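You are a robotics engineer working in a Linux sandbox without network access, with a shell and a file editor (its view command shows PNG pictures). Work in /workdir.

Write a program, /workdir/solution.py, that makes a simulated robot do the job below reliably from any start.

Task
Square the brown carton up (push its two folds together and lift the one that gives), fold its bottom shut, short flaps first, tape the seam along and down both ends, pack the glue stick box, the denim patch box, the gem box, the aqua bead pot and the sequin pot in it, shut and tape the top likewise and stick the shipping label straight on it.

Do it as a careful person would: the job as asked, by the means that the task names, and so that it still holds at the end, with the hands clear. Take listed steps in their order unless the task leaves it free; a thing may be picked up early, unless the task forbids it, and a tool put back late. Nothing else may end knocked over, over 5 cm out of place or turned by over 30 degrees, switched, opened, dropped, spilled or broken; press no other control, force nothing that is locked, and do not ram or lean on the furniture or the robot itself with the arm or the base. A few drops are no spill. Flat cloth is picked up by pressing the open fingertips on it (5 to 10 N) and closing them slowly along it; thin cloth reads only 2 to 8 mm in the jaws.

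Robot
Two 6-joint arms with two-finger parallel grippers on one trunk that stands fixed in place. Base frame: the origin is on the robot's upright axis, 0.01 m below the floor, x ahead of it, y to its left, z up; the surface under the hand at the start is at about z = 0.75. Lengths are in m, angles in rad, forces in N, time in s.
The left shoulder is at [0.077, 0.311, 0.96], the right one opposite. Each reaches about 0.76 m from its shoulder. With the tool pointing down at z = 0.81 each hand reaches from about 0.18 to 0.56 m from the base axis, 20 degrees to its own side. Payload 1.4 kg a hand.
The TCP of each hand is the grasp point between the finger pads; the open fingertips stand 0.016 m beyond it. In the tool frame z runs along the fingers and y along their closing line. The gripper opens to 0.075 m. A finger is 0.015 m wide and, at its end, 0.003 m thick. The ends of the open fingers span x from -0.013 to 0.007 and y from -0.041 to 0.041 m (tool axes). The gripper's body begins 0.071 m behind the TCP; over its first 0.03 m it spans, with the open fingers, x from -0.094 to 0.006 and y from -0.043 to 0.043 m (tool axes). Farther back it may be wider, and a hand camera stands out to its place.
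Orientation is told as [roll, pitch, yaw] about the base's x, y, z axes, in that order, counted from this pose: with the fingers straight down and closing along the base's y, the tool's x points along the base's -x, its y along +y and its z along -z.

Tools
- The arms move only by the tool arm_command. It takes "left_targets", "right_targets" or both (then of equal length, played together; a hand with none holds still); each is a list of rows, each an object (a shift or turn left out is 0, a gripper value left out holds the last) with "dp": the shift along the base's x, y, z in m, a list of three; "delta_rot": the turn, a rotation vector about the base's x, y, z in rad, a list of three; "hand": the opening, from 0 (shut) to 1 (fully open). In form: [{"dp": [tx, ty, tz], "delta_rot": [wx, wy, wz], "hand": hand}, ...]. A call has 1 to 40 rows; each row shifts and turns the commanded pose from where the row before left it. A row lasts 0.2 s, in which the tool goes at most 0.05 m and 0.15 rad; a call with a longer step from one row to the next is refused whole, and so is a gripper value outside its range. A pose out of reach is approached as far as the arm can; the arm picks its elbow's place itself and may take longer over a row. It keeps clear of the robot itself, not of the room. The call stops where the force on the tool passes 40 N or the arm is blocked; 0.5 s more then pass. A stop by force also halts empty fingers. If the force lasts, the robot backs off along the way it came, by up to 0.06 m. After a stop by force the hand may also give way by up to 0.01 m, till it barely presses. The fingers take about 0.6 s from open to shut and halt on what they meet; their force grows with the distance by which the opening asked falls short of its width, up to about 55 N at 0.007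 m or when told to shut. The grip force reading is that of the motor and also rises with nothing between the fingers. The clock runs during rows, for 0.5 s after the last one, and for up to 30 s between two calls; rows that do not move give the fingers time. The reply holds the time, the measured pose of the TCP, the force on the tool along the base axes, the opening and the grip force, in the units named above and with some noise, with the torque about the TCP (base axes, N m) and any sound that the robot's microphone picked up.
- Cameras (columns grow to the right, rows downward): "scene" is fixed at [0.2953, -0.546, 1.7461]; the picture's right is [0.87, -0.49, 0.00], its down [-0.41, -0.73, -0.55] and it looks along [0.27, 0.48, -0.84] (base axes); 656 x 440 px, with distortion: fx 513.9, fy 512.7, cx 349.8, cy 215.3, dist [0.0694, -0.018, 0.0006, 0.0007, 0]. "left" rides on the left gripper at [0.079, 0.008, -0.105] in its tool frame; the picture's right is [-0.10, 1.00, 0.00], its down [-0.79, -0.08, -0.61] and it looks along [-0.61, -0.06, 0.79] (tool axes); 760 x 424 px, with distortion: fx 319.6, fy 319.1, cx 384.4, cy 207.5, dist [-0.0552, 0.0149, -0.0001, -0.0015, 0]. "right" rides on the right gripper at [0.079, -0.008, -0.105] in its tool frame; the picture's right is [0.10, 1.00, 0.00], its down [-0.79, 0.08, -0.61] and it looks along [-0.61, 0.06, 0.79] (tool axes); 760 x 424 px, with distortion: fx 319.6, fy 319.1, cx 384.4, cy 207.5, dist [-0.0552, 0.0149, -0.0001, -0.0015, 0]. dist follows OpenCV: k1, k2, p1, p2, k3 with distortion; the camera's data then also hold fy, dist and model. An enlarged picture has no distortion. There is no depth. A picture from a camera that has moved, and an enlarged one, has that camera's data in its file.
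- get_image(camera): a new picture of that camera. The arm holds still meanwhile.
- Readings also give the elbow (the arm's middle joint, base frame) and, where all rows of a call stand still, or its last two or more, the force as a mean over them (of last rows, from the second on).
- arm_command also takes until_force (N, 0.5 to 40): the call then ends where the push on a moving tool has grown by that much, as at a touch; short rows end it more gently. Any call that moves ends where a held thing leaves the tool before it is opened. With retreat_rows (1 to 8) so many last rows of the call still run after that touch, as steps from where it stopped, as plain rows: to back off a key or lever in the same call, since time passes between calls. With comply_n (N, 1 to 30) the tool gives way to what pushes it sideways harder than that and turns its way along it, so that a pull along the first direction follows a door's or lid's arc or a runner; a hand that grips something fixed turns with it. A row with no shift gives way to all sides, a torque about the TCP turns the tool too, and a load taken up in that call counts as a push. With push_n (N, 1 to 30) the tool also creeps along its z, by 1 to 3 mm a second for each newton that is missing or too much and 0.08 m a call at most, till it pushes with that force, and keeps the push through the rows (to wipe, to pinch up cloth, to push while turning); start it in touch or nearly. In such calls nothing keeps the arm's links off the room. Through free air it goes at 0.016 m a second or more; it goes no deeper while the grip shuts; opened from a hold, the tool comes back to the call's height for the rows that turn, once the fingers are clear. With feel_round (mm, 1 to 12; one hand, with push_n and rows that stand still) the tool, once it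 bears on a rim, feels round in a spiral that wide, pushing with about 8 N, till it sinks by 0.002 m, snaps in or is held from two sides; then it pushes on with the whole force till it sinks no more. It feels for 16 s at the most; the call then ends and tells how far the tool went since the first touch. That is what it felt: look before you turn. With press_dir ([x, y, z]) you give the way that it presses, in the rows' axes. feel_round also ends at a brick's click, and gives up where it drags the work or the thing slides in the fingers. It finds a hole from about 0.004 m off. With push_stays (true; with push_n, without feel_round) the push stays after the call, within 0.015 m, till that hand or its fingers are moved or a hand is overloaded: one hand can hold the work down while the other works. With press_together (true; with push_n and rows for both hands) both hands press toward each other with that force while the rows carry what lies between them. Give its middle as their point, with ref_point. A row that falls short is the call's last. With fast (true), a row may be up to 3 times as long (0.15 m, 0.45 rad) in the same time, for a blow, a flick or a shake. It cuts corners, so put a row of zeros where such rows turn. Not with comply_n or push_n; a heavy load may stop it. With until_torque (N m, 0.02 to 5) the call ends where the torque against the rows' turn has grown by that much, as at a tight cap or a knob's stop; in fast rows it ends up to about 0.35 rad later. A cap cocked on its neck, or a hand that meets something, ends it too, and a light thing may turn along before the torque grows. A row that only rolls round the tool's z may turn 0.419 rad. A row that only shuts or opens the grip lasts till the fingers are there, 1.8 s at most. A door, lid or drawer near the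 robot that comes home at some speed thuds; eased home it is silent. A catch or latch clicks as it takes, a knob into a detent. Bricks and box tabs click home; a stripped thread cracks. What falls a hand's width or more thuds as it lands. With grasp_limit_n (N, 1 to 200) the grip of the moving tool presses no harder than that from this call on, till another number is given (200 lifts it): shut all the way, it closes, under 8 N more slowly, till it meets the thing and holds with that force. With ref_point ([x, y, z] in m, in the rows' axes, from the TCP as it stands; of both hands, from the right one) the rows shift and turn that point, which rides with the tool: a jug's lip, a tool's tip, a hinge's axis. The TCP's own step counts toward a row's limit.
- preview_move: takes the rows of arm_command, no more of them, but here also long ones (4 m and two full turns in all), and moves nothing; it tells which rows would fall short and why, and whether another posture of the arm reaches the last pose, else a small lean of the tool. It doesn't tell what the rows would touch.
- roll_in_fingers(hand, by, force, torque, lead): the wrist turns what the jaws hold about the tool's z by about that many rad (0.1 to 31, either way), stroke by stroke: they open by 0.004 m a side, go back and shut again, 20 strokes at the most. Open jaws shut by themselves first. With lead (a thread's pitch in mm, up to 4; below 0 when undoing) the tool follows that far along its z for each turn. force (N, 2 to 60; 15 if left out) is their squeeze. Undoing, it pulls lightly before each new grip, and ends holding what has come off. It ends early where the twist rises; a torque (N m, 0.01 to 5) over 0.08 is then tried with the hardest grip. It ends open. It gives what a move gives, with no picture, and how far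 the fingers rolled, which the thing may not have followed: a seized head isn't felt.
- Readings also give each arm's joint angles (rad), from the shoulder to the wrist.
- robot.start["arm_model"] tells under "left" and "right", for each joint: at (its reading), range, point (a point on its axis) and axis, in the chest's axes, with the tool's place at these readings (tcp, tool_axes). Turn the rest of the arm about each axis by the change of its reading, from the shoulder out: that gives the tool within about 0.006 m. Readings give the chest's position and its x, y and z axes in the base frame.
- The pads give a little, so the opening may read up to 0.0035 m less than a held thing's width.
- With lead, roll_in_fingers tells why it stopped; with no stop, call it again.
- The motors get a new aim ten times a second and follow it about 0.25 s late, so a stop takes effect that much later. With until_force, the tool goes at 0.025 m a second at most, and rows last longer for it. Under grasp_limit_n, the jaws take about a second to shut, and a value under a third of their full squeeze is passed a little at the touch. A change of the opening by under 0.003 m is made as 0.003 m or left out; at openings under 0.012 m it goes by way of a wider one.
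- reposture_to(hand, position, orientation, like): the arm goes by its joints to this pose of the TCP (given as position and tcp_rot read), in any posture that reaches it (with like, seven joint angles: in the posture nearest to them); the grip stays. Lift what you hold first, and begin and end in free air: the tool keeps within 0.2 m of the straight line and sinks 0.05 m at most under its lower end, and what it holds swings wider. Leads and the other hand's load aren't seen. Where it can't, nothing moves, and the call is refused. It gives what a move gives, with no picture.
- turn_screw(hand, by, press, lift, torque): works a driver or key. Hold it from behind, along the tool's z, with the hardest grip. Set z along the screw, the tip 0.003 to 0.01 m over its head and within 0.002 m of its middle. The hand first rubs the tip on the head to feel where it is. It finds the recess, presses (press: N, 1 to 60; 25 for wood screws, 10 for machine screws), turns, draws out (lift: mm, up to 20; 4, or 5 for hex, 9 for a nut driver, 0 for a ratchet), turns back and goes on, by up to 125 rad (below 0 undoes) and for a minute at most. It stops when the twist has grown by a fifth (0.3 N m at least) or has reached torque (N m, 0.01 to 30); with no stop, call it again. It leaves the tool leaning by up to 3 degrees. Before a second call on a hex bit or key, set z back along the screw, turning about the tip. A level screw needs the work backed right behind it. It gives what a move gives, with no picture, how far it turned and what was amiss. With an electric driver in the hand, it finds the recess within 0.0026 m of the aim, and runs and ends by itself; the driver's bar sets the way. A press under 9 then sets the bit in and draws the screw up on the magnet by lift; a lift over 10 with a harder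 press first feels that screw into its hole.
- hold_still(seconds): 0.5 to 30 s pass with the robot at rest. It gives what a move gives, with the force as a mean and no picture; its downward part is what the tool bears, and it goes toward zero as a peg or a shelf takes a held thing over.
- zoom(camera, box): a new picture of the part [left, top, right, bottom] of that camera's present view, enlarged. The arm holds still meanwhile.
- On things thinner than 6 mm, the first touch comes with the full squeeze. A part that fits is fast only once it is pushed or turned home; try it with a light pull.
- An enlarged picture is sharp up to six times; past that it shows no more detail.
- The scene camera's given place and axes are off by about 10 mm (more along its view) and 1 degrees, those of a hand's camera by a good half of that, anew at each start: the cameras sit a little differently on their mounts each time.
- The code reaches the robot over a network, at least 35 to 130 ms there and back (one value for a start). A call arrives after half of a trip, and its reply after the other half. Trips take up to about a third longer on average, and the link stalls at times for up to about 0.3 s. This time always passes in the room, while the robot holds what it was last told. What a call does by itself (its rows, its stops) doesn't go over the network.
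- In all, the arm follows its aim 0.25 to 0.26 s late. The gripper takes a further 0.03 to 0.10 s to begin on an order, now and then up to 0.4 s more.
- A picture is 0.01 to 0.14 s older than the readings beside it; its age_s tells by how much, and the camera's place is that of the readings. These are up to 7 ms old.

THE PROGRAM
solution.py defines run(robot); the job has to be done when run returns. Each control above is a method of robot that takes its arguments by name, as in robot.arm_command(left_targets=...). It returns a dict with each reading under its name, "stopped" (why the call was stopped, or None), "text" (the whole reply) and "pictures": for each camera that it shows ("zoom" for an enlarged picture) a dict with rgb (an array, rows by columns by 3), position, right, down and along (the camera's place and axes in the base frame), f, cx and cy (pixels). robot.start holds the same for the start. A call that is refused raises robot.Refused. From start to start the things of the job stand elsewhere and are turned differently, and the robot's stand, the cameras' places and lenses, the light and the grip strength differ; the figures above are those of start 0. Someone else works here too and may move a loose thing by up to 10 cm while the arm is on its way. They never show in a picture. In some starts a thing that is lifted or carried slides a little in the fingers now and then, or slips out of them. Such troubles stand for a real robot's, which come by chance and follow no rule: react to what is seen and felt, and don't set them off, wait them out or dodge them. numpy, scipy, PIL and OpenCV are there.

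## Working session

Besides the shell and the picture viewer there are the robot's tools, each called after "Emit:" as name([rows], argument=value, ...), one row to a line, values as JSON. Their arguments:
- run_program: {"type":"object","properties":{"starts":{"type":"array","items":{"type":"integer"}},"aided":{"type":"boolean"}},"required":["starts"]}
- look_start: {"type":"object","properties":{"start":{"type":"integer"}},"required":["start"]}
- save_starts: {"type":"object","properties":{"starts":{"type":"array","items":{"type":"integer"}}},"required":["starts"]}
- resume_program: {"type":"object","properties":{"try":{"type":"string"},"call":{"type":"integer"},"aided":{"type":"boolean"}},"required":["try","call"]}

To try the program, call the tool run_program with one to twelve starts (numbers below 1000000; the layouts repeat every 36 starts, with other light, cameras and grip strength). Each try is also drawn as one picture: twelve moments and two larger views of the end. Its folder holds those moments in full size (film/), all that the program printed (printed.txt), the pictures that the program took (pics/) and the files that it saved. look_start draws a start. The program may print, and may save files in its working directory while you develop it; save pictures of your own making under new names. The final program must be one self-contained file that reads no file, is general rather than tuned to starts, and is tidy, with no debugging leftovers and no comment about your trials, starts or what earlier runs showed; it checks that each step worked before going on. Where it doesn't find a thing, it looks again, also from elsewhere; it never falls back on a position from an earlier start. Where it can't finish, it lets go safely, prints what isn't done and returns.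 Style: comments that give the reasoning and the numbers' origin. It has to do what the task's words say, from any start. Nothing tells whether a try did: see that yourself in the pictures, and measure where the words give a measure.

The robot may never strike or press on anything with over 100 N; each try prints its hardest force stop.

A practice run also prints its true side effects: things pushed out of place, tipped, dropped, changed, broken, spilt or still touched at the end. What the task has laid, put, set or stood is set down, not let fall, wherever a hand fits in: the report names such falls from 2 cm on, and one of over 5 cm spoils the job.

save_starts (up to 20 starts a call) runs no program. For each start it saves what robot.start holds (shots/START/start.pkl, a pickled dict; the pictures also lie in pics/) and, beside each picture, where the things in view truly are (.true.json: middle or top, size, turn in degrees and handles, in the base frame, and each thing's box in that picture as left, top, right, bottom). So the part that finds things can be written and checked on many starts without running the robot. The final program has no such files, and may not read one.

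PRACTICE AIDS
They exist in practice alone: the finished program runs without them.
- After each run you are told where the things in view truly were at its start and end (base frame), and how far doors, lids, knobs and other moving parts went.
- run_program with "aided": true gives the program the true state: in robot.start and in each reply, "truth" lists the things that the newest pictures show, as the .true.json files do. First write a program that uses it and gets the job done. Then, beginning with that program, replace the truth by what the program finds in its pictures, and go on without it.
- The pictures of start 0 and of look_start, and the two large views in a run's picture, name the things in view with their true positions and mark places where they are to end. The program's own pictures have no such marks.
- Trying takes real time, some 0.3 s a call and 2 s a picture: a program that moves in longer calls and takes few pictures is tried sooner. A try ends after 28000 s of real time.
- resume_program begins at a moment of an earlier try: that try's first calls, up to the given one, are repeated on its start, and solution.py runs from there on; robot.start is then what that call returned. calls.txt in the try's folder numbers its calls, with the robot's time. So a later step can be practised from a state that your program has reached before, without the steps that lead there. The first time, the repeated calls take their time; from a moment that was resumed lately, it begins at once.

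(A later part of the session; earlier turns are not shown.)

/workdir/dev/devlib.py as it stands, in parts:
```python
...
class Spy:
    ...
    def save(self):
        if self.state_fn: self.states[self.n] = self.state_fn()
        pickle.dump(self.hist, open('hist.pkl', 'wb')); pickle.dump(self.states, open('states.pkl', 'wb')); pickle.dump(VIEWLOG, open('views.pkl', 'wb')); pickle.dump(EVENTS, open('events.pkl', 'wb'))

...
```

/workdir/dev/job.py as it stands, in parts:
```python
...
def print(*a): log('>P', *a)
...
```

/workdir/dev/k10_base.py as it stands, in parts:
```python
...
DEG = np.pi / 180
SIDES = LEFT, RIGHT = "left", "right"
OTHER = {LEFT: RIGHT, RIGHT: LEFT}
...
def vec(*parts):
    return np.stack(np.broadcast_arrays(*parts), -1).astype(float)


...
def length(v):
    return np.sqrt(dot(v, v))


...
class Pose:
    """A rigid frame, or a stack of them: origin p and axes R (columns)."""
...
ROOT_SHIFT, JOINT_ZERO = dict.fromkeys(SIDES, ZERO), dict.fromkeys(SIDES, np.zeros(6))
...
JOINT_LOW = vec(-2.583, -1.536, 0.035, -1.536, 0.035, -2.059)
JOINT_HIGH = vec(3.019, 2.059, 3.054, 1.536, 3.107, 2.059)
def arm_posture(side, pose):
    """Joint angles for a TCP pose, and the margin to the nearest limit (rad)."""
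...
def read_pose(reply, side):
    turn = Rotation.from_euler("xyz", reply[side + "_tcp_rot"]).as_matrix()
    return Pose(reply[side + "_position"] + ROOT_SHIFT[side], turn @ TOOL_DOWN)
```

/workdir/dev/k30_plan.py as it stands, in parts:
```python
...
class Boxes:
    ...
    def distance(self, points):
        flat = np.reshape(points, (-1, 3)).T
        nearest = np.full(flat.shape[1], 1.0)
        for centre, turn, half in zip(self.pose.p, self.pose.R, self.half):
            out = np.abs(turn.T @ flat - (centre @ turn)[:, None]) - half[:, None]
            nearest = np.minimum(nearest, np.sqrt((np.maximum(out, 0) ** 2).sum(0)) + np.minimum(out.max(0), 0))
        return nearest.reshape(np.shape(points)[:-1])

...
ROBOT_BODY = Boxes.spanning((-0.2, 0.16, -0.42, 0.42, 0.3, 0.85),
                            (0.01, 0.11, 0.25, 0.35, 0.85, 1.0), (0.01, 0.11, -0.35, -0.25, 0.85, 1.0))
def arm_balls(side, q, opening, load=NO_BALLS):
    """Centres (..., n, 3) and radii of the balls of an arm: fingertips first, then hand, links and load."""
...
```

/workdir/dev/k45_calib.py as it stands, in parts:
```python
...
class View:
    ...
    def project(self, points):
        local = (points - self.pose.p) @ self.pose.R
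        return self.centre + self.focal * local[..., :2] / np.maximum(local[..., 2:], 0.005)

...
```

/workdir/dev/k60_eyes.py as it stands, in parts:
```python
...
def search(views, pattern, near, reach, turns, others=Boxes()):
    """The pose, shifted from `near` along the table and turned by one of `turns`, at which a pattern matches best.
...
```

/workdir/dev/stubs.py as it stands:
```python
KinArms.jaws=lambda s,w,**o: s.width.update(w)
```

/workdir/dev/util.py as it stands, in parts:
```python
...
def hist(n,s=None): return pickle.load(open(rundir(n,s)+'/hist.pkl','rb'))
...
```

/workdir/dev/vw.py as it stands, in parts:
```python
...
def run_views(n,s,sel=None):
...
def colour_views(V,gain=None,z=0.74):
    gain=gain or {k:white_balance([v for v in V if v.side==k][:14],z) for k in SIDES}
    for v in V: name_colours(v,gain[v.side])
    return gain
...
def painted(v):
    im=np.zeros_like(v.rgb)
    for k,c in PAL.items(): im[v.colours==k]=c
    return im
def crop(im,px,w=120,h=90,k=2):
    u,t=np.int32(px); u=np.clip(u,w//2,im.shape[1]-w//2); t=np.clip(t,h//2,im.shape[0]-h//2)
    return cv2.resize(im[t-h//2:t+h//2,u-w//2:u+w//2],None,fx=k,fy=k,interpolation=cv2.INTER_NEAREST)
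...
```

```bash
cd /workdir; grep -n -B1 -A12 "def check_gun" dev/job.py | head -40; for s in 4 19 3 28 7 0 11 22 14; do echo "== $s $(grep -E '^> .*(table|calib)' runs/066_start$s/log.txt | head -2 | cut -c1-150) $(grep -E 'gun roller' runs/066_start$s/log.txt | sed 's/> #[0-9]* gun//' | tr '\n' ' ') $(grep -A1 -E 'gun roller' runs/066_start$s/log.txt | grep -o 'L\[[^]]*\] e\[[^]]*\]' | sed 's/.*e//' | tr '\n' ' ')"; done
```

```text
47-    return ok
48:def check_gun_in_hand(b):
49-    was = b.held[RIGHT][1] if RIGHT in b.held else None; n0 = len(VIEWLOG); st = b.robot.state_fn()
50-    _check_gun(b); now = b.held[RIGHT][1]
51-    EVENTS.append(dict(kind='gun', n=b.robot.n, views=(n0, len(VIEWLOG)), step=b.step, state=st))
52-    s = ''
53-    if 'red tape gun' in fresh(b.robot, n0): s = 'handle err ' + str(mm(b.arms.pose(RIGHT) @ now @ (-0.129, -0.027, 0.029) - b.off - b.robot.truth['red tape gun']['handles'][0]))
54-    log(f'> #{b.robot.n} gun roller', mm(now @ ROLLER - was @ ROLLER), s)
55-def experiment(robot, A):
56-    b = DevBench(robot, A)
57-    for k, step in list(enumerate(JOB + [TIDYING]))[getattr(b, 'step', 0) if FIRST is None else FIRST:LAST + 1]:
58-        b.step = k; robot.states[robot.n] = robot.state_fn(); log(f'> STEP {k} #{robot.n} t={A.reply["t"]:.0f}')
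59-        ok = attempt(b, *step)
60-        if k == 0 and ok and robot.truth:
== 4   roller [ 1  0 -7] handle err [ 7  4 -1]  [-3  1  9] 
== 19   roller [  3   0 -10] handle err [ 4  1 -8]  roller [ 4  1 -1] handle err [ 1  0 -5]  [-8 -1  7] [-8  3  5] 
== 3   roller [ 2  2 -8] handle err [  2  -4 -10]  roller [ 0 -3 -8] handle err [  5  -2 -10]  [-2  6  7] [-8  5  6] 
== 28   roller [ 3  2 -7] handle err [-1 -2 -3]  roller [ 2  1 -5] handle err [ 0 -3 -4]  [-5  5  9] [-6  4  8] 
== 7   roller [ 1 -1 -4] handle err [ 8  4 -7]  roller [ 2 -1 -7] handle err [ 4  0 -8]  [-8  0  5] [-11   2   4] 
== 0   roller [  2   1 -12] handle err [ 6  4 -5]  [-5  6  6] 
== 11   roller [ 3  1 -3] handle err [ 3  3 -8]  [-5  4  7] 
== 22   roller [  5   0 -10] handle err [ 1 -2 -7]  [-7  2  8] 
== 14   roller [  1   0 -10] handle err [ 3  1 -7]  [-9  2  4] 
```

```bash
cd /workdir; for a in "11 134 136" "11 512 515" "11 237 240" "0 676 679" "0 758 761" "7 505 508" "3 670 673" "7 1085 1089"; do echo "== $a"; W=420 dev/P 66 $a | sed -E 's/ [CI]\[[^!]*//; s/F\[[^]]*\]//g' | grep -v repo | cut -c1-330; done
```

```text
== 11 134 136
#134 | R[.29 -.113 1.041] e[-1 0 -1] r[0 0 0]  w4.0
#135 | R[.182 .108 .976] e[-23 8 62] r[8 -2 4]  w4.0 !! right: row 18 (row 18: the arm would meet the robot's body; short by .004 m and .0 rad)
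== 11 512 515
- #513 locate glue stick box True [1 -1 0] 0
#514 | L[.222 .347 .807] e[4 -2 21] r[0 -1 0]  w69.2 !! left: row 1 (row 1: the arm would meet the robot's body; short by .014 m and .017 rad)
>P While packing: a move was cut short (out of reach).
#515 | L[.221 .348 .805] e[0 0 0] r[0 0 0]  w69.2
== 11 237 240
#237 | L[.458 .011 .964] e[4 1 -1] r[0 -1 1]  w3.2 | R[.374 -.085 .968] e[-4 -3 -9] r[-1 2 -1]  w.0
#238 | R[.375 -.085 .967] e[-3 -3 -10] r[-1 2 -1]  w.0
#239 | R[.377 -.083 .971] e[-1 -1 -6] r[-1 1 0]  w.0 !! right: row 1 (row 1: the arm would meet the other arm; short by .004 m and .017 rad)
>P While folding the long bottom flaps: a move was cut short (out of reach).
#240 | L[.466 .022 .963] e[12 12 -2] r[0 -1 2]  w3.2
== 0 676 679
#676 | L[.338 .013 .863] e[-3 4 -6] r[1 1 0]  w.0 | R[.452 -.056 .869] e[-1 2 -5] r[0 0 0]  w.0
#677 | L[.333 .016 .829] e[-10 8 -12] r[2 3 -1]  w.0 | R[.452 -.057 .84 ] e[1 0 -6] r[0 0 0]  w.0
#678 | L[.34 .009 .83 ] e[5 -5 15] r[-1 0 -1]  w.0 | R[.461 -.063 .818] e[2 -2 -2] r[-1 0 0]  w.0!! left: row 3 (row 3: the arm would meet the robot's body; short by .004 m and .0 rad)
>P While folding the short top flaps: a move was cut short (out of reach).
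#679 | L[.334 .011 .823] e[0 0 0] r[0 0 0]  w.0
== 0 758 761
#758 | L[.491 -.045 .907] e[21 11 13] r[-3 -2 3]  w1.8 | R[.362 -.161 .904] e[-9 -3 -10] r[0 4 0]  w.0
#759 | R[.364 -.159 .904] e[-7 -2 -11] r[-1 3 -1]  w.0
#760 | R[.364 -.159 .903] e[-7 -2 -12] r[-1 3 -1]  w.0 !! right: row 1 (row 1: the arm would meet the other arm; short by .01 m and .035 rad)
>P While folding the long top flaps: a move was cut short (out of reach).
#761 | L[.501 -.026 .912] e[31 30 18] r[-1 -4 6]  w1.5
== 7 505 508
> #506 C (.439,-.049,51) up0 c90 90,90,90,90 1,-1,0,0 | moved d[-1 2 1] r0 c-0 f-3@7 | seen d[3 0 -1] r0 c0 f3@7 
#507 | L[.185 .014 1.075] e[-92 37 70] r[24 15 -28]  w74.9 !! left: row 12 (row 12: the arm would meet the robot's body; short by .021 m and .035 rad)
== 3 670 673
#670 | L[.507 .027 .892] e[-6 -3 -8] r[1 0 -1]  w3.2 | R[.409 -.172 .898] e[0 2 -2] r[0 0 0]  w3.0
#671 | L[.499 .016 .893] e[-4 0 -12] r[0 1 0]  w3.2 | R[.419 -.159 .901] e[-1 1 -3] r[0 0 0]  w2.9
#672 | L[.499 .017 .892] e[-4 0 -13] r[0 2 0]  w4.0 | R[.419 -.16 .902] e[0 1 -3] r[0 0 0]  w39.9!! left: row 1 (row 1: the arm can't take that pose from this posture; short by .0 m and .07 rad)
>P While folding the short top flaps: a move was cut short (out of reach).
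#673 | L[.504 .015 .92 ] e[5 -1 26] r[0 0 0]  w4.0
== 7 1085 1089
#1085 | R[.382 -.398 .793] e[-3 3 -3] r[1 1 1]  w21.8
#1086 | R[.381 -.398 .766] e[-5 3 9] r[1 1 1]  w21.8
#1087 | R[.381 -.398 .766] e[-4 3 9] r[1 1 1]  w21.8
#1088 | R[.38 -.398 .763] e[-6 3 7] r[1 2 1]  w32.0 !! stopped in row 1 (right hand): the force on the tool passed its limit at 40 N (the readings are from after the stop); the commanded pose is now the measured one
>P While putting the tape gun back: a move was cut short (stopped in row 1 (right hand): the force on the tool passed its limit at 40 N (the readings are from after the stop); the commanded pose is now the measured one).
#1089 | L[.269 .459 1.019] e[-1 -1 -1] r[0 1 0]  w74.9
```

```bash
cd /workdir; grep -n "^def " dev/vw.py | cut -c1-150; ls runs/066_start1 | head -20; grep -n "def trace" -A12 dev/vw.py | cut -c1-200
```

```text
8:def bench_at(n,s,call=None):
10:def run_views(n,s,sel=None):
25:def survey_truth(V):
30:def draw(v,boxes,col=(255,0,255),im=None,k=1):
37:def ortho(V,frame,x,y,res,pick='median'):
44:def colour_views(V,gain=None,z=0.74):
48:def draw_parts(v,parts,im=None,k=1,col=(255,0,255)):
53:def painted(v):
57:def crop(im,px,w=120,h=90,k=2):
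60:def trace(n,s,a,z):
70:def mm(v): return np.round(1000*np.asarray(v)).astype(int)
74:def events(n,s,kind):
calls.txt
events.pkl
film
film.png
hist.pkl
log.txt
pics
printed.txt
solution.py
states.pkl
views.pkl
60:def trace(n,s,a,z):
61-    "yields call number, true carton (in my frame), true-ish hand poses"
62-    H=hist(n,s); b=bench_at(n,s,a); c=b.carton.changed(b.carton.pose.shifted(-b.off))
63-    for h in H:
64-        if not a<=h['n']<=z or 'left_position' not in h: continue
65-        JOINT_ZERO.update(h['offset']); ROOT_SHIFT.update(h['root'])
66-        A=object.__new__(Arms); A.reply=h; A.sent={k:Pose(*v) for k,v in h['sent'].items()}
67-        T={t['name']:t for t in h.get('truth') or []}
68-        if sum(k.startswith('brown carton') for k in T)>=4: c=true_carton(TR(T,b.table),c)
69-        yield h,c.changed(c.pose.shifted(b.off)),{k:A.pose(k) for k in SIDES}
70-def mm(v): return np.round(1000*np.asarray(v)).astype(int)
71-class StillArms:
72-    def __init__(s,v): s.v=v
```

```bash
cd /workdir; cat > /tmp/a.py <<'E'
exec(open('/workdir/dev/vw.py').read())
np.set_printoptions(precision=3,suppress=True,linewidth=200)
print(JOINT_LOW,JOINT_HIGH)
for s,ns,side in ((1,(406,412,413),'right'),(4,(398,399,400),'right'),(3,(670,671,672),'left')):
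    for h in hist(66,s):
        if h['n'] in ns:
            JOINT_ZERO.update(h['offset']); ROOT_SHIFT.update(h['root'])
            print(s,h['n'],np.array(h[side+'_joint angles']),'read',arm_posture(side,read_pose(h,side))[0],'sent',arm_posture(side,Pose(*h['sent'][side]))[0])
            if h['n']==ns[-1]: print(h.keys()); print(h.get('text','')[:600])
E
python3 /tmp/a.py; grep -E "^ *(412|413)\b" runs/066_start1/calls.txt | cut -c1-300
```

```text
[-2.583 -1.536  0.035 -1.536  0.035 -2.059] [3.019 2.059 3.054 1.536 3.107 2.059]
1 406 [ 0.494 -0.171  0.     1.648  1.216  1.597 -1.035] read [ 0.495 -0.171  1.648  1.216  1.599 -1.034] sent [ 0.486 -0.177  1.646  1.212  1.585 -1.047]
1 412 [ 0.503 -0.171  0.     1.646  1.22   1.604 -1.025] read [ 0.502 -0.171  1.644  1.221  1.603 -1.024] sent [ 0.515 -0.181  1.61   1.213  1.623 -1.041]
1 413 [ 0.503 -0.169  0.     1.641  1.222  1.607 -1.025] read [ 0.501 -0.17   1.639  1.224  1.606 -1.026] sent [ 0.515 -0.181  1.61   1.213  1.623 -1.041]
dict_keys(['stopped', 'text', 't', 'left_position', 'left_tcp_rot', 'left_ft_force', 'left_mean force', 'left_moment', 'left_gripper_width', 'left_grasp_force', 'left_joint angles', 'left_elbow', 'right_position', 'right_tcp_rot', 'right_ft_force', 'right_mean force', 'right_moment', 'right_gripper_width', 'right_grasp_force', 'right_joint angles', 'right_elbow', 'right hand out of reach, approached as far as the arm can', "right joints allow a turn about the tool's z of", 'chest position', 'chest axes', 'truth', 'n', 'call', 'aim', 'sent', 'push', 'wanted', 'going', 'trim', 'offset', 'width', 'point', 'burden', 'root'])
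t: 720.6
left_position: [0.3305, 0.1229, 1.0921]
left_tcp_rot: [0.492, -0.231, -1.567]
left_ft_force: [-2.4, 3.5, -4.4]
left_mean force: [-1.85, 3.72, -4.38]
left_moment: [-0.04, 0.13, -0.01]
left_gripper_width: 0.075
left_grasp_force: 0.1
left_joint angles: [0.771, -0.096, 0.0, 1.555, 1.173, 1.758, -0.787]
left_elbow: [0.0561, 0.3041, 1.2232]
right_position: [0.3405, -0.1958, 1.0795]
right_tcp_rot: [-0.406, -0.199, 1.56]
right_ft_force: [2.0, 0.8, 1.8]
right_mean force: [1.31, 0.54, 2.06]
right_moment: [-0.06, 0.01, 0.0]
right_gripper_width: 0.075
right_grasp_force: 0.0
right_joint angles: [0
4 398 [-0.901  0.78   0.     1.583  0.702  1.529  1.73 ] read [-0.9    0.781  1.584  0.701  1.528  1.731] sent [-0.903  0.802  1.594  0.695  1.532  1.742]
4 399 [-0.901  0.782  0.     1.587  0.7    1.534  1.733] read [-0.9    0.783  1.585  0.7    1.533  1.733] sent [-0.903  0.818  1.602  0.7    1.576  1.742]
4 400 [-0.899  0.78   0.     1.585  0.702  1.527  1.731] read [-0.899  0.78   1.586  0.7    1.526  1.732] sent [-0.903  0.818  1.602  0.7    1.576  1.742]
dict_keys(['stopped', 'text', 't', 'left_position', 'left_tcp_rot', 'left_ft_force', 'left_mean force', 'left_moment', 'left_gripper_width', 'left_grasp_force', 'left_joint angles', 'left_elbow', 'right_position', 'right_tcp_rot', 'right_ft_force', 'right_mean force', 'right_moment', 'right_gripper_width', 'right_grasp_force', 'right_joint angles', 'right_elbow', 'right hand out of reach, approached as far as the arm can', "right joints allow a turn about the tool's z of", 'chest position', 'chest axes', 'truth', 'n', 'call', 'aim', 'sent', 'push', 'wanted', 'going', 'trim', 'offset', 'width', 'point', 'burden', 'root'])
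t: 801.5
left_position: [0.2694, 0.4469, 1.0197]
left_tcp_rot: [-0.092, -0.225, 0.077]
left_ft_force: [7.6, 2.3, 4.0]
left_mean force: [5.92, 2.68, 3.44]
left_moment: [-0.02, -0.09, 0.09]
left_gripper_width: 0.0
left_grasp_force: 10.8
left_joint angles: [-0.651, -0.038, 0.0, 1.689, 1.353, 1.37, -0.569]
left_elbow: [0.068, 0.3061, 1.2239]
right_position: [0.3767, -0.6166, 0.7776]
right_tcp_rot: [0.067, 0.056, -2.627]
right_ft_force: [0.5, 0.6, 0.1]
right_mean force: [0.24, -0.01, 0.11]
right_moment: [0.03, -0.01, 0.0]
right_gripper_width: 0.0467
right_grasp_force: 0.1
right_joint angles: [-0.89
3 670 [0.4   0.808 0.    1.096 0.801 1.114 0.005] read [0.399 0.808 1.096 0.801 1.112 0.005] sent [0.377 0.838 1.054 0.827 1.078 0.025]
3 671 [ 0.515  0.737  0.     1.166  0.756  1.396 -0.017] read [ 0.515  0.737  1.165  0.758  1.396 -0.017] sent [ 0.521  0.693  1.17   0.742  1.414 -0.033]
3 672 [ 0.515  0.738  0.     1.164  0.757  1.396 -0.016] read [ 0.514  0.739  1.164  0.758  1.395 -0.016] sent [ 0.521  0.693  1.17   0.742  1.414 -0.033]
dict_keys(['stopped', 'text', 't', 'left_position', 'left_tcp_rot', 'left_ft_force', 'left_mean force', 'left_moment', 'left_gripper_width', 'left_grasp_force', 'left_joint angles', 'left_elbow', 'left hand out of reach, approached as far as the arm can', 'right_position', 'right_tcp_rot', 'right_ft_force', 'right_mean force', 'right_moment', 'right_gripper_width', 'right_grasp_force', 'right_joint angles', 'right_elbow', "left joints allow a turn about the tool's z of", "right joints allow a turn about the tool's z of", 'chest position', 'chest axes', 'truth', 'n', 'call', 'aim', 'sent', 'push', 'wanted', 'going', 'trim', 'offset', 'width', 'point', 'burden', 'root'])
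t: 1358.9
left_position: [0.4986, 0.0195, 0.9005]
left_tcp_rot: [-0.168, -0.483, -0.532]
left_ft_force: [0.0, 0.1, 0.5]
left_mean force: [0.94, -0.75, 0.37]
left_moment: [0.01, 0.0, -0.04]
left_gripper_width: 0.04
left_grasp_force: 0.1
left_joint angles: [0.515, 0.738, 0.0, 1.164, 0.757, 1.396, -0.016]
left_elbow: [0.2321, 0.2031, 1.1552]
left hand out of reach, approached as far as the arm can: row 1 (row 1: the arm can't take that pose from this posture; short by 0.0 m and 0.07 rad)
right_position: [0.4184, -0.1556, 0.9099]
right_tcp_rot: [0.176, -0.166, -0.691]
right_ft_force: [0.3, 0.2, -0
412 719.2 s arm_command
413 720.6 s arm_command
```

```bash
cd /workdir; grep -l "can't take that pose from this posture; short by 0.0 m" runs/0[3-6]*/log.txt | tr '\n' ' '; echo; for f in $(grep -l "can't take that pose from this posture; short by 0.0 m" runs/0[4-6]*/log.txt | grep -v 066 | tail -5); do echo $f; grep -m1 -B1 -A3 "can't take that pose from this posture; short by 0.0 m" $f | sed -E 's/ [CI]\[[^!]*//; s/F\[[^]]*\]//g; s/ +/ /g; s/hand out of reach.*short by//' | cut -c1-200; done; python3 - <<'E'
exec(open('/workdir/dev/vw.py').read())
for h in hist(66,3):
    if h['n']==672: print(h['text'][600:1500])
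E
```

```text
runs/066_start1/log.txt runs/066_start3/log.txt runs/066_start4/log.txt 
.1]
right_mean force: [0.05, -0.35, -0.16]
right_moment: [0.03, 0.03, -0.01]
right_gripper_width: 0.0399
right_grasp_force: 0.1
right_joint angles: [0.307, 0.337, 0.0, 1.709, 0.859, 1.614, 0.979]
right_elbow: [0.162, -0.2679, 1.2089]
left joints allow a turn about the tool's z of: [2.094, -2.094]
right joints allow a turn about the tool's z of: [1.047, -3.142]
chest position: [-0.0, 0.0002, 0.9603]
chest axes: [[1.0, 0.0, 0.0], [0.0, 1.0, 0.0], [0.0, 0.0, 1.0]]
```

```bash
cd /workdir; grep -h -o "can't take that pose[^)]*" runs/0[0-6]*/log.txt | sed -E 's/.*short by//' | sort | uniq -c | sort -rn | head; grep -c "can't take that pose" runs/0[5-6]*/log.txt | grep -v ':0' | tr '\n' ' '; echo; dev/Q 66 1 413 420;  dev/Q 66 1 430 435 | cut -c1-150; dev/Q 66 3 672 676| cut -c1-150; dev/Q 66 4 402 404 | cut -c1-150
```

```text
      3  0.0 m and 0.052 rad
      2  0.0 m and 0.07 rad
      1  0.02 m and 0.07 rad
      1  0.008 m and 0.122 rad
runs/066_start1/log.txt:3 runs/066_start3/log.txt:1 runs/066_start4/log.txt:1 
#413 | R[.346 -.191 1.082] e[1 -1 -1] F[1 1 2] w75.0 !! right: row 1 (row 1: the arm can't take that pose from this posture; short by .0 m and .052 rad)
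>P While folding the short bottom flaps: a move was cut short (out of reach).
#414 | L[.34 .122 1.087] e[2 -2 1] F[-2 4 -4] w75.0
#416 | R[.35 -.187 1.095] e[4 3 13] F[-4 -3 -6] w75.0
#418 | L[.268 .459 1.019] e[-2 -1 -1] F[5 3 4] w75.0
#419 | R[.268 -.46 1.017] e[-2 0 -3] F[1 2 3] w75.0
#420 | L[.34 .121 1.085] e[1 -3 -1] F[-3 5 -6] w75.0
#430 | R[.267 -.461 1.018] e[-3 -1 -2] F[6 -3 5] w4.0
#431 | L[.338 .123 1.085] e[1 -2 -1] F[-3 6 -6] w75.0
#432 | R[.344 -.188 1.082] e[-1 1 -1] F[1 -2 -4] w4.0
#433 | R[.344 -.188 1.082] e[-1 1 -1] F[0 0 0] w75.0 !! right: row 1 (row 1: the arm can't take that pose from this posture; short by .0 m and .052 ra
>P While folding the short bottom flaps: a move was cut short (out of reach).
#434 | L[.339 .124 1.085] e[1 -2 -1] F[-3 5 -6] w75.0
#672 | L[.499 .017 .892] e[-4 0 -13] F[1 -1 0] w4.0 | R[.419 -.16 .902] e[0 1 -3] F[0 0 0] w39.9 C[.427, -.154, .798] y144 bt=-7 ft=-8 lt=-24 !! left:
>P While folding the short top flaps: a move was cut short (out of reach).
#673 | L[.504 .015 .92 ] e[5 -1 26] F[-9 5 -3] w4.0
#675 | R[.416 -.158 .902] e[-2 1 0] F[-7 -3 -2] w39.9
#403 | R[.375 -.604 .762] e[-3 -2 -4] F[4 -5 8] w46.7
```

```bash
cd /workdir; cat > /tmp/a.py <<'E'
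exec(open('/workdir/dev/vw.py').read())
np.set_printoptions(precision=3,suppress=True,linewidth=200)
import re
def show(s,n,side):
    H=hist(66,s); i=[k for k,h in enumerate(H) if h['n']==n][0]; h=H[i]; p=[x for x in H[:i] if 'sent' in x][-1]
    JOINT_ZERO.update(h['offset']); ROOT_SHIFT.update(h['root'])
    row=int(re.search(r'row (\d+) \(',h['text']).group(1))
    out=[]
    for name,pose in (('prev',Pose(*p['sent'][side])),('read',read_pose(h,side)),('end',Pose(*h['sent'][side]))):
        q=arm_posture(side,pose)[0]; c,r=arm_balls(side,q,h[side+'_gripper_width'])
        d=ROBOT_BODY.distance(c-ROOT_SHIFT[side])-r; k=d.argmin()
        o=OTHER[side]; c2,r2=arm_balls(o,arm_posture(o,Pose(*h['sent'][o]))[0],h[o+'_gripper_width'])
        D=length((c-ROOT_SHIFT[side])[:,None]-(c2-ROOT_SHIFT[o]))-r[:,None]-r2; a,b=np.unravel_index(D.argmin(),D.shape)
        out.append(f'{name}: body {1000*d[k]:.0f} ball{k} at {c[k]} arm {1000*D.min():.0f} {a},{b}')
    print(s,n,'row',row,*out,sep='\n   ')
for a in ((11,135,'right'),(11,514,'left'),(0,678,'left'),(7,507,'left'),(11,239,'right'),(0,760,'right')): show(*a)
E
python3 /tmp/a.py
```

```text
11
   135
   row
   18
   prev: body 50 ball41 at [ 0.088 -0.292  1.099] arm 369 22,43
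   read: body 43 ball41 at [ 0.063 -0.237  1.091] arm 121 23,41
   end: body 34 ball18 at [0.152 0.08  0.899] arm 148 23,41
11
   514
   row
   1
   prev: body 5 ball21 at [0.166 0.303 0.862] arm 465 43,43
   read: body 7 ball21 at [0.169 0.298 0.861] arm 465 43,43
   end: body -3 ball19 at [0.161 0.338 0.844] arm 464 43,43
0
   678
   row
   3
   prev: body 30 ball31 at [ 0.207 -0.021  0.885] arm 70 25,31
   read: body 46 ball41 at [0.097 0.26  1.093] arm 49 11,31
   end: body -8 ball31 at [ 0.181 -0.01   0.855] arm 88 36,31
7
   507
   row
   12
   prev: body 50 ball41 at [0.08  0.289 1.098] arm 124 23,22
   read: body 48 ball41 at [0.067 0.255 1.096] arm 108 4,22
   end: body 40 ball41 at [0.085 0.214 1.081] arm 31 22,22
11
   239
   row
   1
   prev: body 49 ball41 at [ 0.076 -0.301  1.098] arm -21 2,28
   read: body 49 ball41 at [ 0.074 -0.302  1.098] arm -6 8,27
   end: body 49 ball41 at [ 0.075 -0.302  1.098] arm -30 0,28
0
   760
   row
   1
   prev: body 50 ball41 at [ 0.074 -0.299  1.103] arm -7 24,36
   read: body 50 ball41 at [ 0.075 -0.3    1.103] arm 18 4,27
   end: body 50 ball41 at [ 0.073 -0.3    1.103] arm -12 24,36
```

```bash
cd /workdir; cat > /tmp/a.py <<'E'
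exec(open('/workdir/dev/vw.py').read())
np.set_printoptions(precision=3,suppress=True,linewidth=200)
import re,glob
for f in sorted(glob.glob('runs/06[2-6]_*/hist.pkl')):
    n,s=map(int,re.findall(r'(\d+)_start(\d+)',f)[0])
    H=hist(n,s); last=None
    for i,h in enumerate(H):
        for side in SIDES:
            t=h.get(side+' hand out of reach, approached as far as the arm can')
            if t and "robot's body" in t:
                JOINT_ZERO.update(h['offset']); ROOT_SHIFT.update(h['root'])
                q=arm_posture(side,read_pose(h,side))[0]; c,r=arm_balls(side,q,h[side+'_gripper_width']); c=c-ROOT_SHIFT[side]
                d=ROBOT_BODY.distance(c)-r; d[40:]=1; k=d.argmin()
                if d[k]<0.03 or (last is not None and np.abs(q-last).max()<0.2): continue
                last=q; j=(c[:37,0]-r[:37]).argmin()
                D=length(c[:34,None]-c[37:])-r[:34,None]-r[37:]; a,b=np.unravel_index(D.argmin(),D.shape)
                print(n,s,h['n'],side[0],t[:6],t[-24:],'q',np.round(q/DEG).astype(int),f'body {1000*d[k]:.0f} b{k}',c[k],f'minx b{j}',c[j],f'self {1000*D.min():.0f} {a},{b+37}')
E
python3 /tmp/a.py | cut -c1-220
```

```text
64 12 156 l row 40  by 0.009 m and 0.0 rad) q [ 85  40 128 -75 149 -87] body 32 b23 [ 0.177 -0.15   0.895] minx b34 [0.088 0.003 0.935] self 17 30,40
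64 22 166 l row 38  by 0.005 m and 0.0 rad) q [ 88  37 133 -77 150 -82] body 33 b21 [ 0.168 -0.106  0.898] minx b34 [0.07  0.021 0.938] self 15 30,40
65 1 305 l row 11  by 0.003 m and 0.0 rad) q [ 50  13 131  37  92 -68] body 35 b23 [0.207 0.068 0.871] minx b27 [0.199 0.083 0.89 ] self 32 30,40
65 1 328 l row 13 y 0.008 m and 0.052 rad) q [ 95  11 121  44 147 -69] body 55 b23 [0.099 0.025 0.921] minx b36 [ 0.028 -0.057  1.03 ] self 29 30,40
65 28 806 l row 18 by 0.005 m and 0.14 rad) q [ 82  24 102  17 114   3] body 47 b1 [ 0.194 -0.157  0.888] minx b34 [ 0.11  -0.059  1.105] self 36 30,40
65 7 741 l row 11 by 0.012 m and 0.07 rad) q [  97   21  102   33  147 -102] body 68 b22 [ 0.069 -0.166  0.987] minx b36 [ 0.006 -0.136  1.085] self 33 30,40
66 0 678 l row 3   by 0.004 m and 0.0 rad) q [ 50  14 141 -14 112  97] body 50 b31 [ 0.216 -0.038  0.906] minx b34 [0.218 0.115 1.02 ] self 37 30,40
66 11 135 r row 18  by 0.004 m and 0.0 rad) q [ 97  20 136 -60 146 -72] body 93 b18 [0.12  0.086 0.959] minx b36 [0.019 0.042 1.066] self 24 30,40
66 4 435 r row 6  y 0.004 m and 0.017 rad) q [ 98 -11 105  65 127 -30] body 157 b31 [ 0.116 -0.15   1.156] minx b36 [ 0.016 -0.     1.212] self 20 30,40
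66 7 507 l row 12 y 0.021 m and 0.035 rad) q [ 95  10  90  78 141 -40] body 177 b22 [ 0.119 -0.089  1.106] minx b36 [ 0.025 -0.08   1.164] self 14 30,40
```

```bash
cd /workdir; grep -n -A12 -E "^def (jacobian|link_frames|weight_torque)" dev/k10_base.py | cut -c1-170; grep -n "sway\|SWAY\|\.balls(" dev/k*.py dev/job.py dev/sim.py dev/devlib.py | cut -c1-110; cat dev/S dev/F | cut -c1-400
```

```text
195:def link_frames(side, q):
196-    """Frames at the starts of the three links (z along each), and the TCP's."""
197-    heading, pitches = rot(EZ, MIRROR[side] * q[..., 0]), link_pitches(q)
198-    frames, at = [], ARM_ROOT[side] + ROOT_SHIFT[side] + SHOULDER_OUT * heading[..., 0]
199-    for i, link in enumerate(LINKS):
200-        frames.append(Pose(at, heading @ rot(EY, pitches[..., i])))
201-        at = frames[-1] @ (link * EZ)
202-    R = frames[-1].R @ rot(EX, MIRROR[side] * (q[..., 4] - np.pi / 2)) @ rot(EZ, MIRROR[side] * q[..., 5])
203-    return frames + [Pose(at + apply(R, WRIST_TO_TCP), R)]
204-
205-
206-def tool_pose(side, q):
207-    return link_frames(side, np.asarray(q))[-1]
--
210:def jacobian(side, q):
211-    """TCP shift (rows 0-2) and turn (rows 3-5) per radian of each joint."""
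212-    here, nudged = tool_pose(side, q), tool_pose(side, q + 1e-5 * np.eye(6))
213-    return np.hstack([nudged.p - here.p, here.turn_to(nudged)]).T / 1e-5
214-
215-
216-def margin(side, pose):
217-    return arm_posture(side, pose)[1]
218-
219-
220:def weight_torque(side, q):
221-    """What the arm's own weight does to each joint: about 8 N of hand, and 4, 7 and 11 N more up the arm."""
222-    hand = tool_pose(side, q).R @ vec(-0.035, 0, -0.115)
223-    torque = jacobian(side, q).T @ np.r_[-8 * EZ, np.cross(hand, -8 * EZ)]
224-    torque[1:4] += np.cumsum((np.sin(link_pitches(q)) * (5.8, 2.75, 0.24))[::-1])[::-1]
225-    return torque
226-
227-
228-def read_pose(reply, side):
229-    turn = Rotation.from_euler("xyz", reply[side + "_tcp_rot"]).as_matrix()
230-    return Pose(reply[side + "_position"] + ROOT_SHIFT[side], turn @ TOOL_DOWN)
dev/k30_plan.py:67:SWAY = 0.02
dev/k30_plan.py:89:    arms apart by their commands, from which the soft arms hang and bend away: the links ge
dev/k30_plan.py:92:    def __init__(self, side, avoid, work=Boxes(), arm=NO_BALLS, opening=0.0, load=NO_BALLS,
dev/k30_plan.py:94:        self.opening, self.load, self.sway = opening, load, sway
dev/k30_plan.py:111:            spare = np.minimum(spare, (between - self.sway * is_link).min((-1, -2)) - 0.01
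dev/k50_bench.py:74:    def weigh(self, options, openings, cartons=None, touched=(CARTON,), alone=False, sway=
dev/k50_bench.py:85:            spaces = [Space(side, *scenes[k], others[k], openings[side], self.load[side], 
dev/k50_bench.py:92:            stroke, score = best(first, [NO_BALLS if alone or second in options else self.
dev/k50_bench.py:95:                answer, more = best(second, [self.balls(first, pose, openings[first]) for 
dev/k50_bench.py:115:            space = Space(side, Boxes(), Boxes(), self.balls(OTHER[side]), arms.width[sid
dev/k50_bench.py:118:            space.avoid, space.arm = self.obstacles(), self.balls(OTHER[side])
dev/k50_bench.py:136:        self.held[side], self.load[side] = (name, pose, origin), SHAPES[name].at(pose).ba
dev/k50_bench.py:170:        space = Space(side, self.obstacles(), Boxes(), self.balls(OTHER[side]), self.arms
dev/k65_find.py:141:        pattern = [(0.97 * (shape.boxes().balls(0.025)[:, :3] - foot.p), CARDBOARD)]
dev/k70_carton.py:108:    points = (way @ carton.pose.inv())[:, None] @ boxes[0].balls()[:, :3]
dev/k70_carton.py:148:    costs = crowding(bench, way.shifted(swerves)[:, 3:6, None] @ shape.balls(0.03)[:, :3
dev/k70_carton.py:187:    cramped = crowding(bench, sites[:, None] @ bench.carton.put(posture, bench.table).bo
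dev/k70_carton.py:244:    cost = (crowding(bench, way[2:, None] @ shape.balls()[:, :3], 0.025).max() + footing
dev/k80_tape.py:37:    points, others = places[:, None] @ GUN_SHAPE.balls()[:, :3], bench.without(GUN)
dev/k80_tape.py:89:    return bench.weigh({RIGHT: (gun[None], 0), LEFT: (strokes, cost)}, {LEFT: opening, RIGH
dev/k80_tape.py:109:                                        load={LEFT: NO_BALLS, RIGHT: GUN_SHAPE.at(held[RIG
dev/k90_label.py:50:    more, hold = bench.weigh({RIGHT: (stroke[None, [-2] * 5 + [-1]], 0), LEFT: dabs(goal, 
dev/k90_label.py:90:    bench.load[RIGHT] = HANGING_LABEL.at(stroke[1].inv() @ label).balls()
#!/bin/bash
# S first,last layouts...   (two processes)
export OMP_NUM_THREADS=1 OPENBLAS_NUM_THREADS=1; r=$1; shift
echo "$@" | tr ' ' '\n' | xargs -P2 -n1 python3 /workdir/dev/sim.py $r 2>&1 | tee /tmp/sim.txt | sort -n -s
#!/bin/bash
# only the flagged words of a sim output
awk '{s=$1; f=0; for(i=2;i<=NF;i++){ if($i=="FAILED")f=1; if(f||$i~/!/||$i~/^\(/) s=s" "$i}; print s}' ${1:-/tmp/sim.txt} | sed 's/0\./\./g; s/|//g' | sort -n
```

```bash
cd /workdir; dev/Q 66 22 604 615 | sed -E 's/ C\[[^!]*//' | cut -c1-210; dev/Q 66 28 541 551 | sed -E 's/ [CI]\[[^!]*//'| cut -c1-210
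```

```text
#604 | L[.337 .396 .811] e[-2 -1 -2] F[1 -1 4] w74.9
- #606 locate aqua bead pot True [2 -1 0] 0
#607 | L[.338 .395 .791] e[0 -1 -2] F[2 -1 5] w74.9
#608 | L[.337 .396 .79 ] e[-1 0 -3] F[3 1 -1] w74.9
#609 | L[.339 .397 .793] e[1 1 0] F[4 3 -4] w74.9
#610 | L[.338 .397 .763] e[0 0 0] F[0 2 4] w74.9
#611 | L[.339 .397 .762] e[0 1 -1] F[0 0 4] w45.8
#612 | L[.336 .395 .804] e[-3 -2 -3] F[1 -1 -7] w45.8
#613 | L[.477 .251 .938] e[12 287 -13] F[0 0 1] w17.5 !! heard: thud / stopped in row 9 (left hand): the held thing left the tool; the commanded pose is now the measured one
#615 | L[.461 -.038 .943] e[-4 -1 -8] F[1 -2 4]
>P While packing: the aqua bead pot is no longer in the left hand.
#542 | R[.273 -.464 1.019] e[3 -4 -1] F[6 -3 4] w74.9
#543 | L[.303 .468 .928] e[-2 4 -1] F[1 -1 -4] w74.9
#544 | L[.374 .338 .823] e[-3 1 -3] F[6 3 -3] w74.9
#545 | L[.376 .338 .803] e[-2 1 -2] F[0 2 5] w74.9
#546 | L[.377 .338 .804] e[-1 1 -2] F[3 2 2] w74.9
#547 | L[.377 .338 .774] e[-1 0 -2] F[1 1 5] w74.9
#548 | L[.378 .337 .774] e[0 0 -1] F[0 2 4] w45.5
#549 | L[.374 .337 .816] e[-3 -1 -4] F[-1 1 -8] w45.5
#550 | L[.487 .178 .968] e[19 208 5] F[-2 0 0] w27.7!! heard: thud / stopped in row 9 (left hand): the held thing left the tool; the commanded pose is now the measured one
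```

```bash
cd /workdir; cat > /tmp/a.py <<'E'
exec(open('/workdir/dev/vw.py').read())
for s,a,z in ((22,603,700),(28,540,575)):
    last=None
    for h in hist(66,s):
        if a<=h['n']<=z:
            for t in h.get('truth') or []:
                if 'aqua' in t['name']:
                    t={k:v for k,v in t.items() if 'box' not in k and k!='name'}
                    if t!=last: print(s,h['n'],t); last=t
E
python3 /tmp/a.py | cut -c1-220; dev/T 66 22 | tail -12 | cut -c1-200; grep -E '^(> #|- #)' runs/066_start22/log.txt | tail -12 | cut -c1-150
```

```text
22 603 {'centre': [0.342, 0.396, 0.764], 'size': [0.048, 0.048, 0.038], 'yaw': -90.0, 'tilt': 0, 'foot_top_z': [0.745, 0.783]}
22 611 {'centre': [0.343, 0.397, 0.764], 'size': [0.048, 0.048, 0.038], 'yaw': -89.0, 'tilt': 0, 'foot_top_z': [0.745, 0.783]}
22 612 {'centre': [0.338, 0.394, 0.806], 'size': [0.048, 0.048, 0.038], 'yaw': -89.0, 'tilt': 1, 'foot_top_z': [0.787, 0.826]}
22 613 {'centre': [0.503, 0.194, 0.756], 'size': [0.048, 0.048, 0.038], 'yaw': 179.0, 'tilt': 180, 'foot_top_z': [0.737, 0.775]}
28 540 {'centre': [0.373, 0.334, 0.775], 'size': [0.048, 0.048, 0.038], 'yaw': -80.0, 'tilt': 0, 'foot_top_z': [0.756, 0.794]}
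28 548 {'centre': [0.373, 0.335, 0.775], 'size': [0.048, 0.048, 0.038], 'yaw': -80.0, 'tilt': 0, 'foot_top_z': [0.756, 0.794]}
28 549 {'centre': [0.369, 0.334, 0.818], 'size': [0.048, 0.048, 0.038], 'yaw': -80.0, 'tilt': 1, 'foot_top_z': [0.798, 0.837]}
28 550 {'centre': [0.5, 0.227, 0.775], 'size': [0.048, 0.048, 0.038], 'yaw': -60.0, 'tilt': 0, 'foot_top_z': [0.756, 0.794]}
> #456 has_moved carton
> #526 has_moved glue stick box
>P While packing: the aqua bead pot is no longer in the left hand.
> #632 locate aqua bead pot False [0 0 0] 0
> #637 locate aqua bead pot False [0 0 0] 0
> #642 locate aqua bead pot False [0 0 0] 0
>P While packing: the aqua bead pot can't be seen.
> #659 locate aqua bead pot False [0 0 0] 0
> #664 locate aqua bead pot False [0 0 0] 0
> #669 locate aqua bead pot False [0 0 0] 0
>P While packing: the aqua bead pot can't be seen.
> GAVE UP 7
> #575 C (0.422,0.003,39) up1 c91 90,90,90,90 0,-24,1,-25 | moved d[-1 -1  1] r1 c-0 f-3@6 | seen d[ 1  0 -1] r1 c0 f3@6  
- #579 locate denim patch box True [1 1 0] 0
> #601 C (0.422,0.003,40) up1 c91 90,90,90,90 0,-24,1,-25 | moved d[-1  0  1] r1 c0 f-3@6 | seen d[ 1  0 -1] r1 c-0 f3@6  
- #606 locate aqua bead pot True [ 2 -1  0] 0
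> #627 C (0.422,0.003,40) up1 c91 90,90,90,90 0,-24,1,-25 | moved d[-1  0  1] r1 c0 f-3@6 | seen d[ 1  0 -1] r1 c0 f2@7  
> #632 locate aqua bead pot False [0 0 0] 0
> #637 locate aqua bead pot False [0 0 0] 0
> #642 locate aqua bead pot False [0 0 0] 0
> #654 C (0.422,0.003,40) up1 c91 90,90,90,90 0,-24,1,-25 | moved d[-1  0  1] r1 c-0 f-2@7 | seen d[ 1  0 -1] r1 c0 f3@7  
> #659 locate aqua bead pot False [0 0 0] 0
> #664 locate aqua bead pot False [0 0 0] 0
> #669 locate aqua bead pot False [0 0 0] 0
```

```bash
cd /workdir; sed -n 8,24p dev/vw.py | cut -c1-220; sed -n 53,59p dev/vw.py | cut -c1-200;  sed -n 74,90p dev/vw.py | cut -c1-220; sed -n 30,47p dev/job.py | cut -c1-260
```

```text
def bench_at(n,s,call=None):
    S=pickle.load(open(rundir(n,s)+'/states.pkl','rb')); b=bench0(); vars(b).update(unplain(S[max(k for k in S if call is None or k<=call)])); return b
def run_views(n,s,sel=None):
    d=rundir(n,s); L=pickle.load(open(d+'/views.pkl','rb')); H=hist(n,s); b=bench_at(n,s)
    shots=[h for h in H if h['call'] in('get_image','zoom')]
    fs=sorted(glob.glob(d+'/pics/*.png'),key=lambda f:int(os.path.basename(f).split('_')[0]))[-len(shots):]
    F={h['n']:(f,h) for h,f in zip(shots,fs)}; V=[]
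    off=H[-1]['offset']; ROOT_SHIFT.update(H[-1].get('root',{}))
    if int(n)==59:
        E,b.features=pickle.load(open(f'/workdir/dev/cal/cal{s}.pkl','rb')); off={}
        for k,x in zip(SIDES,E): off[k],b.mount_errors[k],ROOT_SHIFT[k]=x[:6],nudge(x[6:12]),x[12:]
    run_views.bench=b
    for e in L:
        if sel and not sel(e): continue
        f,h=F[e['n']]; k=e['side']
        v=View(loadpic(f),k,{m:q+off[m]-h['offset'][m] for m,q in((k,e['q']),(OTHER[k],e['other']))},e['opening'],b.mounts[k]@b.mount_errors[k]); v.e=e; v.file=f; V.append(v)
    return V
def painted(v):
    im=np.zeros_like(v.rgb)
    for k,c in PAL.items(): im[v.colours==k]=c
    return im
def crop(im,px,w=120,h=90,k=2):
    u,t=np.int32(px); u=np.clip(u,w//2,im.shape[1]-w//2); t=np.clip(t,h//2,im.shape[0]-h//2)
    return cv2.resize(im[t-h//2:t+h//2,u-w//2:u+w//2],None,fx=k,fy=k,interpolation=cv2.INTER_NEAREST)
def events(n,s,kind):
    "yields event, bench at that time, its coloured views"
    E=pickle.load(open(rundir(n,s)+'/events.pkl','rb')); L=pickle.load(open(rundir(n,s)+'/views.pkl','rb'))
    for e in E:
        if e['kind']!=kind: continue
        def load(e=e):
            ns={x['n'] for x in L[e['views'][0]:e['views'][1]]}; V=run_views(n,s,lambda x:x['n'] in ns)
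            b=bench0(); vars(b).update(unplain(e['state'])); colour_views(V,b.gains); b.arms=StillArms(V[-1]); return b,V
        yield unplain({k:v for k,v in e.items() if k!='state'}),load
            t.flaps[(exp.flaps == np.pi / 2) & (np.abs(t.flaps - np.pi / 2) < 0.1)] = np.pi / 2
            if t.up is not None: t = t.put(Pose(t.middle.p, axes(t.pose.R[:, 2] * (1, 1, 0), EZ * t.pose.R[2, 0])), b.table)
            b.carton, err = t, None
    if err: raise err
    return views
def has_moved(b, name, sides):
    n0, exp = len(VIEWLOG), b.carton; st = b.robot.state_fn()
    out = _has_moved(b, name, sides)
    EVENTS.append(dict(kind='moved', name=name, n=b.robot.n, views=(n0, n0 + (len(sides) or 2)), out=out, step=b.step, state=st))
    if out: log(f'> #{b.robot.n} has_moved', name)
    return out
def locate(b, name, views, near, reach=None):
    ok = _locate(b, name, views, near, reach)
    if hasattr(b, 'off') and b.robot.truth:
        t = true_place(b.robot, name).shifted(b.off); p = b.places.get(name, t); d = p.p - t.p
        w = 0 if 'pot' in name else wrap(p.yaw - t.yaw, np.pi if name in ITEM_SIZES else 2 * np.pi) / DEG
        log('>' if not ok or length(d) > 0.006 or abs(w) > 4 else '-', f'#{b.robot.n} locate', name, ok, mm(d), round(w))
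    return ok
```

```bash
cd /workdir; sed -n '/^def agreement/,$p' dev/k60_eyes.py | cut -c1-200
```

```text
def agreement(views, colours, points, wanted):
    """From 0 to 1: how far the views, the steep ones most, agree that the points show one of the `wanted` colours."""
    seen = np.array([sample(image, view.project(points), HIDDEN) for view, image in zip(views, colours)])
    weight = (seen != HIDDEN) * np.array([0.1 + unit(view.pose.p - points)[..., 2] ** 4 for view in views])
    return (weight * (seen & wanted > 0)).sum(0) / (weight.sum(0) + 0.05)


def search(views, pattern, near, reach, turns, others=Boxes()):
    """The pose, shifted from `near` along the table and turned by one of `turns`, at which a pattern matches best.

    A pattern lists groups of points, each with the colours that it should show.
    """
    colours, steps = [colours_beside(view, others) for view in views], np.arange(-reach, reach, PLAN_CELL)
    cells, scores = near.p + vec(steps[:, None], steps, 0), np.zeros((len(pattern), len(turns), len(steps), len(steps)), np.float32)
    for group, (points, wanted) in zip(scores, pattern):
        points = apply(near.R, points)
        size, levels = int(length(points[:, :2]).max() / PLAN_CELL) + 2, np.rint(points[:, 2] / 0.025)
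        for level in np.unique(levels):
            layer = points[levels == level]
            shown = np.float32(agreement(views, colours, cells + layer[:, 2].mean() * EZ, wanted))
            for score, turn in zip(group, turns):
                stencil = np.zeros((2 * size + 1,) * 2, np.float32)
                np.add.at(stencil, tuple(size + np.rint(apply(rot(EZ, turn), layer).T[:2] / PLAN_CELL).astype(int)), 1 / len(points))
                score += cv2.filter2D(shown, -1, stencil, borderType=cv2.BORDER_CONSTANT)
    turn, *cell = np.unravel_index(ndimage.gaussian_filter((scores + 0.05).prod(0), 0.7).argmax(), scores.shape[1:])
    return Pose(cells[tuple(cell)], rot(EZ, turns[turn]) @ near.R)


def outline(view, parts):
    """Points every few pixels along the outline of convex parts, as shares between two corners, and its outward normals."""
    pixels, (count, each, _) = view.project(parts), parts.shape
    hulls = [each * k + cv2.convexHull(np.float32(pixels[k]), returnPoints=False).ravel() for k in range(count)]
    first, second = np.concatenate(hulls), np.concatenate([np.roll(hull, -1) for hull in hulls])
    corners, pixels = parts.reshape(-1, 3), pixels.reshape(-1, 2)
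    ahead = (corners - view.pose.p) @ view.pose.R[:, 2] > 0.02
    samples = np.minimum(length(pixels[second] - pixels[first]) / 6 + 0.6, 60).astype(int) * (ahead[first] & ahead[second])
    share = np.concatenate([(np.arange(n) + 0.5) / max(n, 1) for n in samples])[:, None]
    first, second = np.repeat(first, samples), np.repeat(second, samples)
    normal = unit(pixels[second] - pixels[first])[:, ::-1] * (1, -1)
    at = view.project(corners[first] * (1 - share) + corners[second] * share)
    keep = ~sample(silhouette(view, parts), at[:, None] + normal[:, None] * vec(2, 5)[:, None], True).any(1)
    return first[keep], second[keep], share[keep], at[keep], normal[keep]


def fit_outline(views, model, spread, inside, outside, others=Boxes(), reaches=(20, 12, 7, 4, 4)):
    """The parameters for which the outline of the parts `model(parameters)` runs between `inside` and `outside` colours.

    Each is expected within about its `spread` of zero. Also returns the share of the outline in sight that fits.
    """
    colours, spread = [colours_beside(view, others) for view in views], np.asarray(spread, float)
    x = np.zeros(len(spread))
    for reach in reaches:  # pixels
        parts = np.array([model(x + step) for step in np.vstack([0 * x, 1e-3 * np.diag(spread)])])
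        corners, steps = parts.reshape(len(parts), -1, 3), np.arange(-reach - 3, reach + 4)
        slopes, misses = [], []
        for view, image in zip(views, colours):
            first, second, share, at, normal = outline(view, parts[0])
            seen = sample(image, at[:, None] + normal[:, None] * steps[:, None], HIDDEN)
            runs = [np.lib.stride_tricks.sliding_window_view(seen & wanted > 0, 3, 1).sum(-1) for wanted in (inside, outside)]
            edge = np.where(np.minimum(runs[0][:, :-4], runs[1][:, 4:]) >= 2, runs[0][:, :-4] + runs[1][:, 4:], -9)
            nearest = (edge - np.abs(steps[3:-3]) / reach).argmax(1)[:, None] - reach
            vote = 4.0**edge * (np.abs(steps[3:-3] - nearest) <= 2)
            miss = np.where(edge.max(1) > 0, vote @ steps[3:-3] / vote.sum(1), 1e3)
            moved = dot(view.project(corners[1:, first] * (1 - share) + corners[1:, second] * share) - at, normal)
            in_sight = (seen[:, reach:reach + 7] != HIDDEN).all(1) | (miss < reach)
            slopes.append(1e3 * moved.T[in_sight])
            misses.append(miss[in_sight])
        slope, miss, step = np.vstack(slopes), np.concatenate(misses), 0 * x
        for tolerance in np.geomspace(reach, max(reach / 4, 1.5), 5):
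            # Neighbouring points err alike, so about ten of them count as one.
            weighted = slope.T * 0.1 / (1 + ((miss - slope @ step) / tolerance) ** 2) ** 2
            step = np.linalg.solve(weighted @ slope + np.eye(len(x)), weighted @ miss - x / spread)
        x = x + step * spread
    return x, (np.abs(miss - slope @ step) < 3).sum() / (len(miss) + 10)


def fit_place(views, parts, near, inside, outside, others=Boxes(), height=0.0003):
    """The pose of a rigid thing that stands on a level surface, which is known within `height`, and how well it fits."""
    def place(x):
        return near.shifted(x[:3]).turned(x[3] * EZ)

    x, quality = fit_outline(views, lambda x: place(x) @ parts, (0.02, 0.02, height, 0.2), inside, outside, others)
    return place(x), quality


def ring(radius, z):
    angles = np.arange(24) * 15 * DEG
    return vec(radius * np.cos(angles), radius * np.sin(angles), np.reshape(z, (-1, 1))).reshape(-1, 3)


def border(long, wide, z):
    square = ring(1, 0)[:, :2]
    return vec(*(square / np.abs(square).max(1, keepdims=True) * (long / 2, wide / 2)).T, z)


def patch(long, wide, z):
    return vec(*grid(np.linspace(-long, long, 9) / 2, np.linspace(-wide, wide, 7) / 2), z)


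def convex(*parts):
    """Convex parts, with their corners repeated so that all have equally many."""
    return np.array([np.resize(part, (max(map(len, parts)), 3)) for part in parts])
```

```bash
cd /workdir; cat > /tmp/a.py <<'E'
exec(open('/workdir/dev/vw.py').read())
def row(n,s,sel,p):
    V=run_views(n,s,sel); b=run_views.bench; colour_views(V,b.gains)
    V=[v for v in V if v.side==LEFT][:3]
    out=[]
    for v in V:
        px=v.project(vec(*p)+b.off); d=length(v.pose.p-vec(*p)); w=int(28/d)//2*2
        out+=[cv2.resize(crop(im,px,w,w,1),(150,150),interpolation=cv2.INTER_NEAREST) for im in (v.rgb,painted(v))]
    return np.hstack(out+[np.zeros((150,150,3),np.uint8)]*(6-len(out)))
save(np.vstack([row(66,22,lambda e:628<=e['n']<=642,(0.503,0.194,0.756)),row(66,22,lambda e:600<=e['n']<=606,(0.342,0.396,0.764))]))
E
python3 /tmp/a.py
```

```text
(no output)
```

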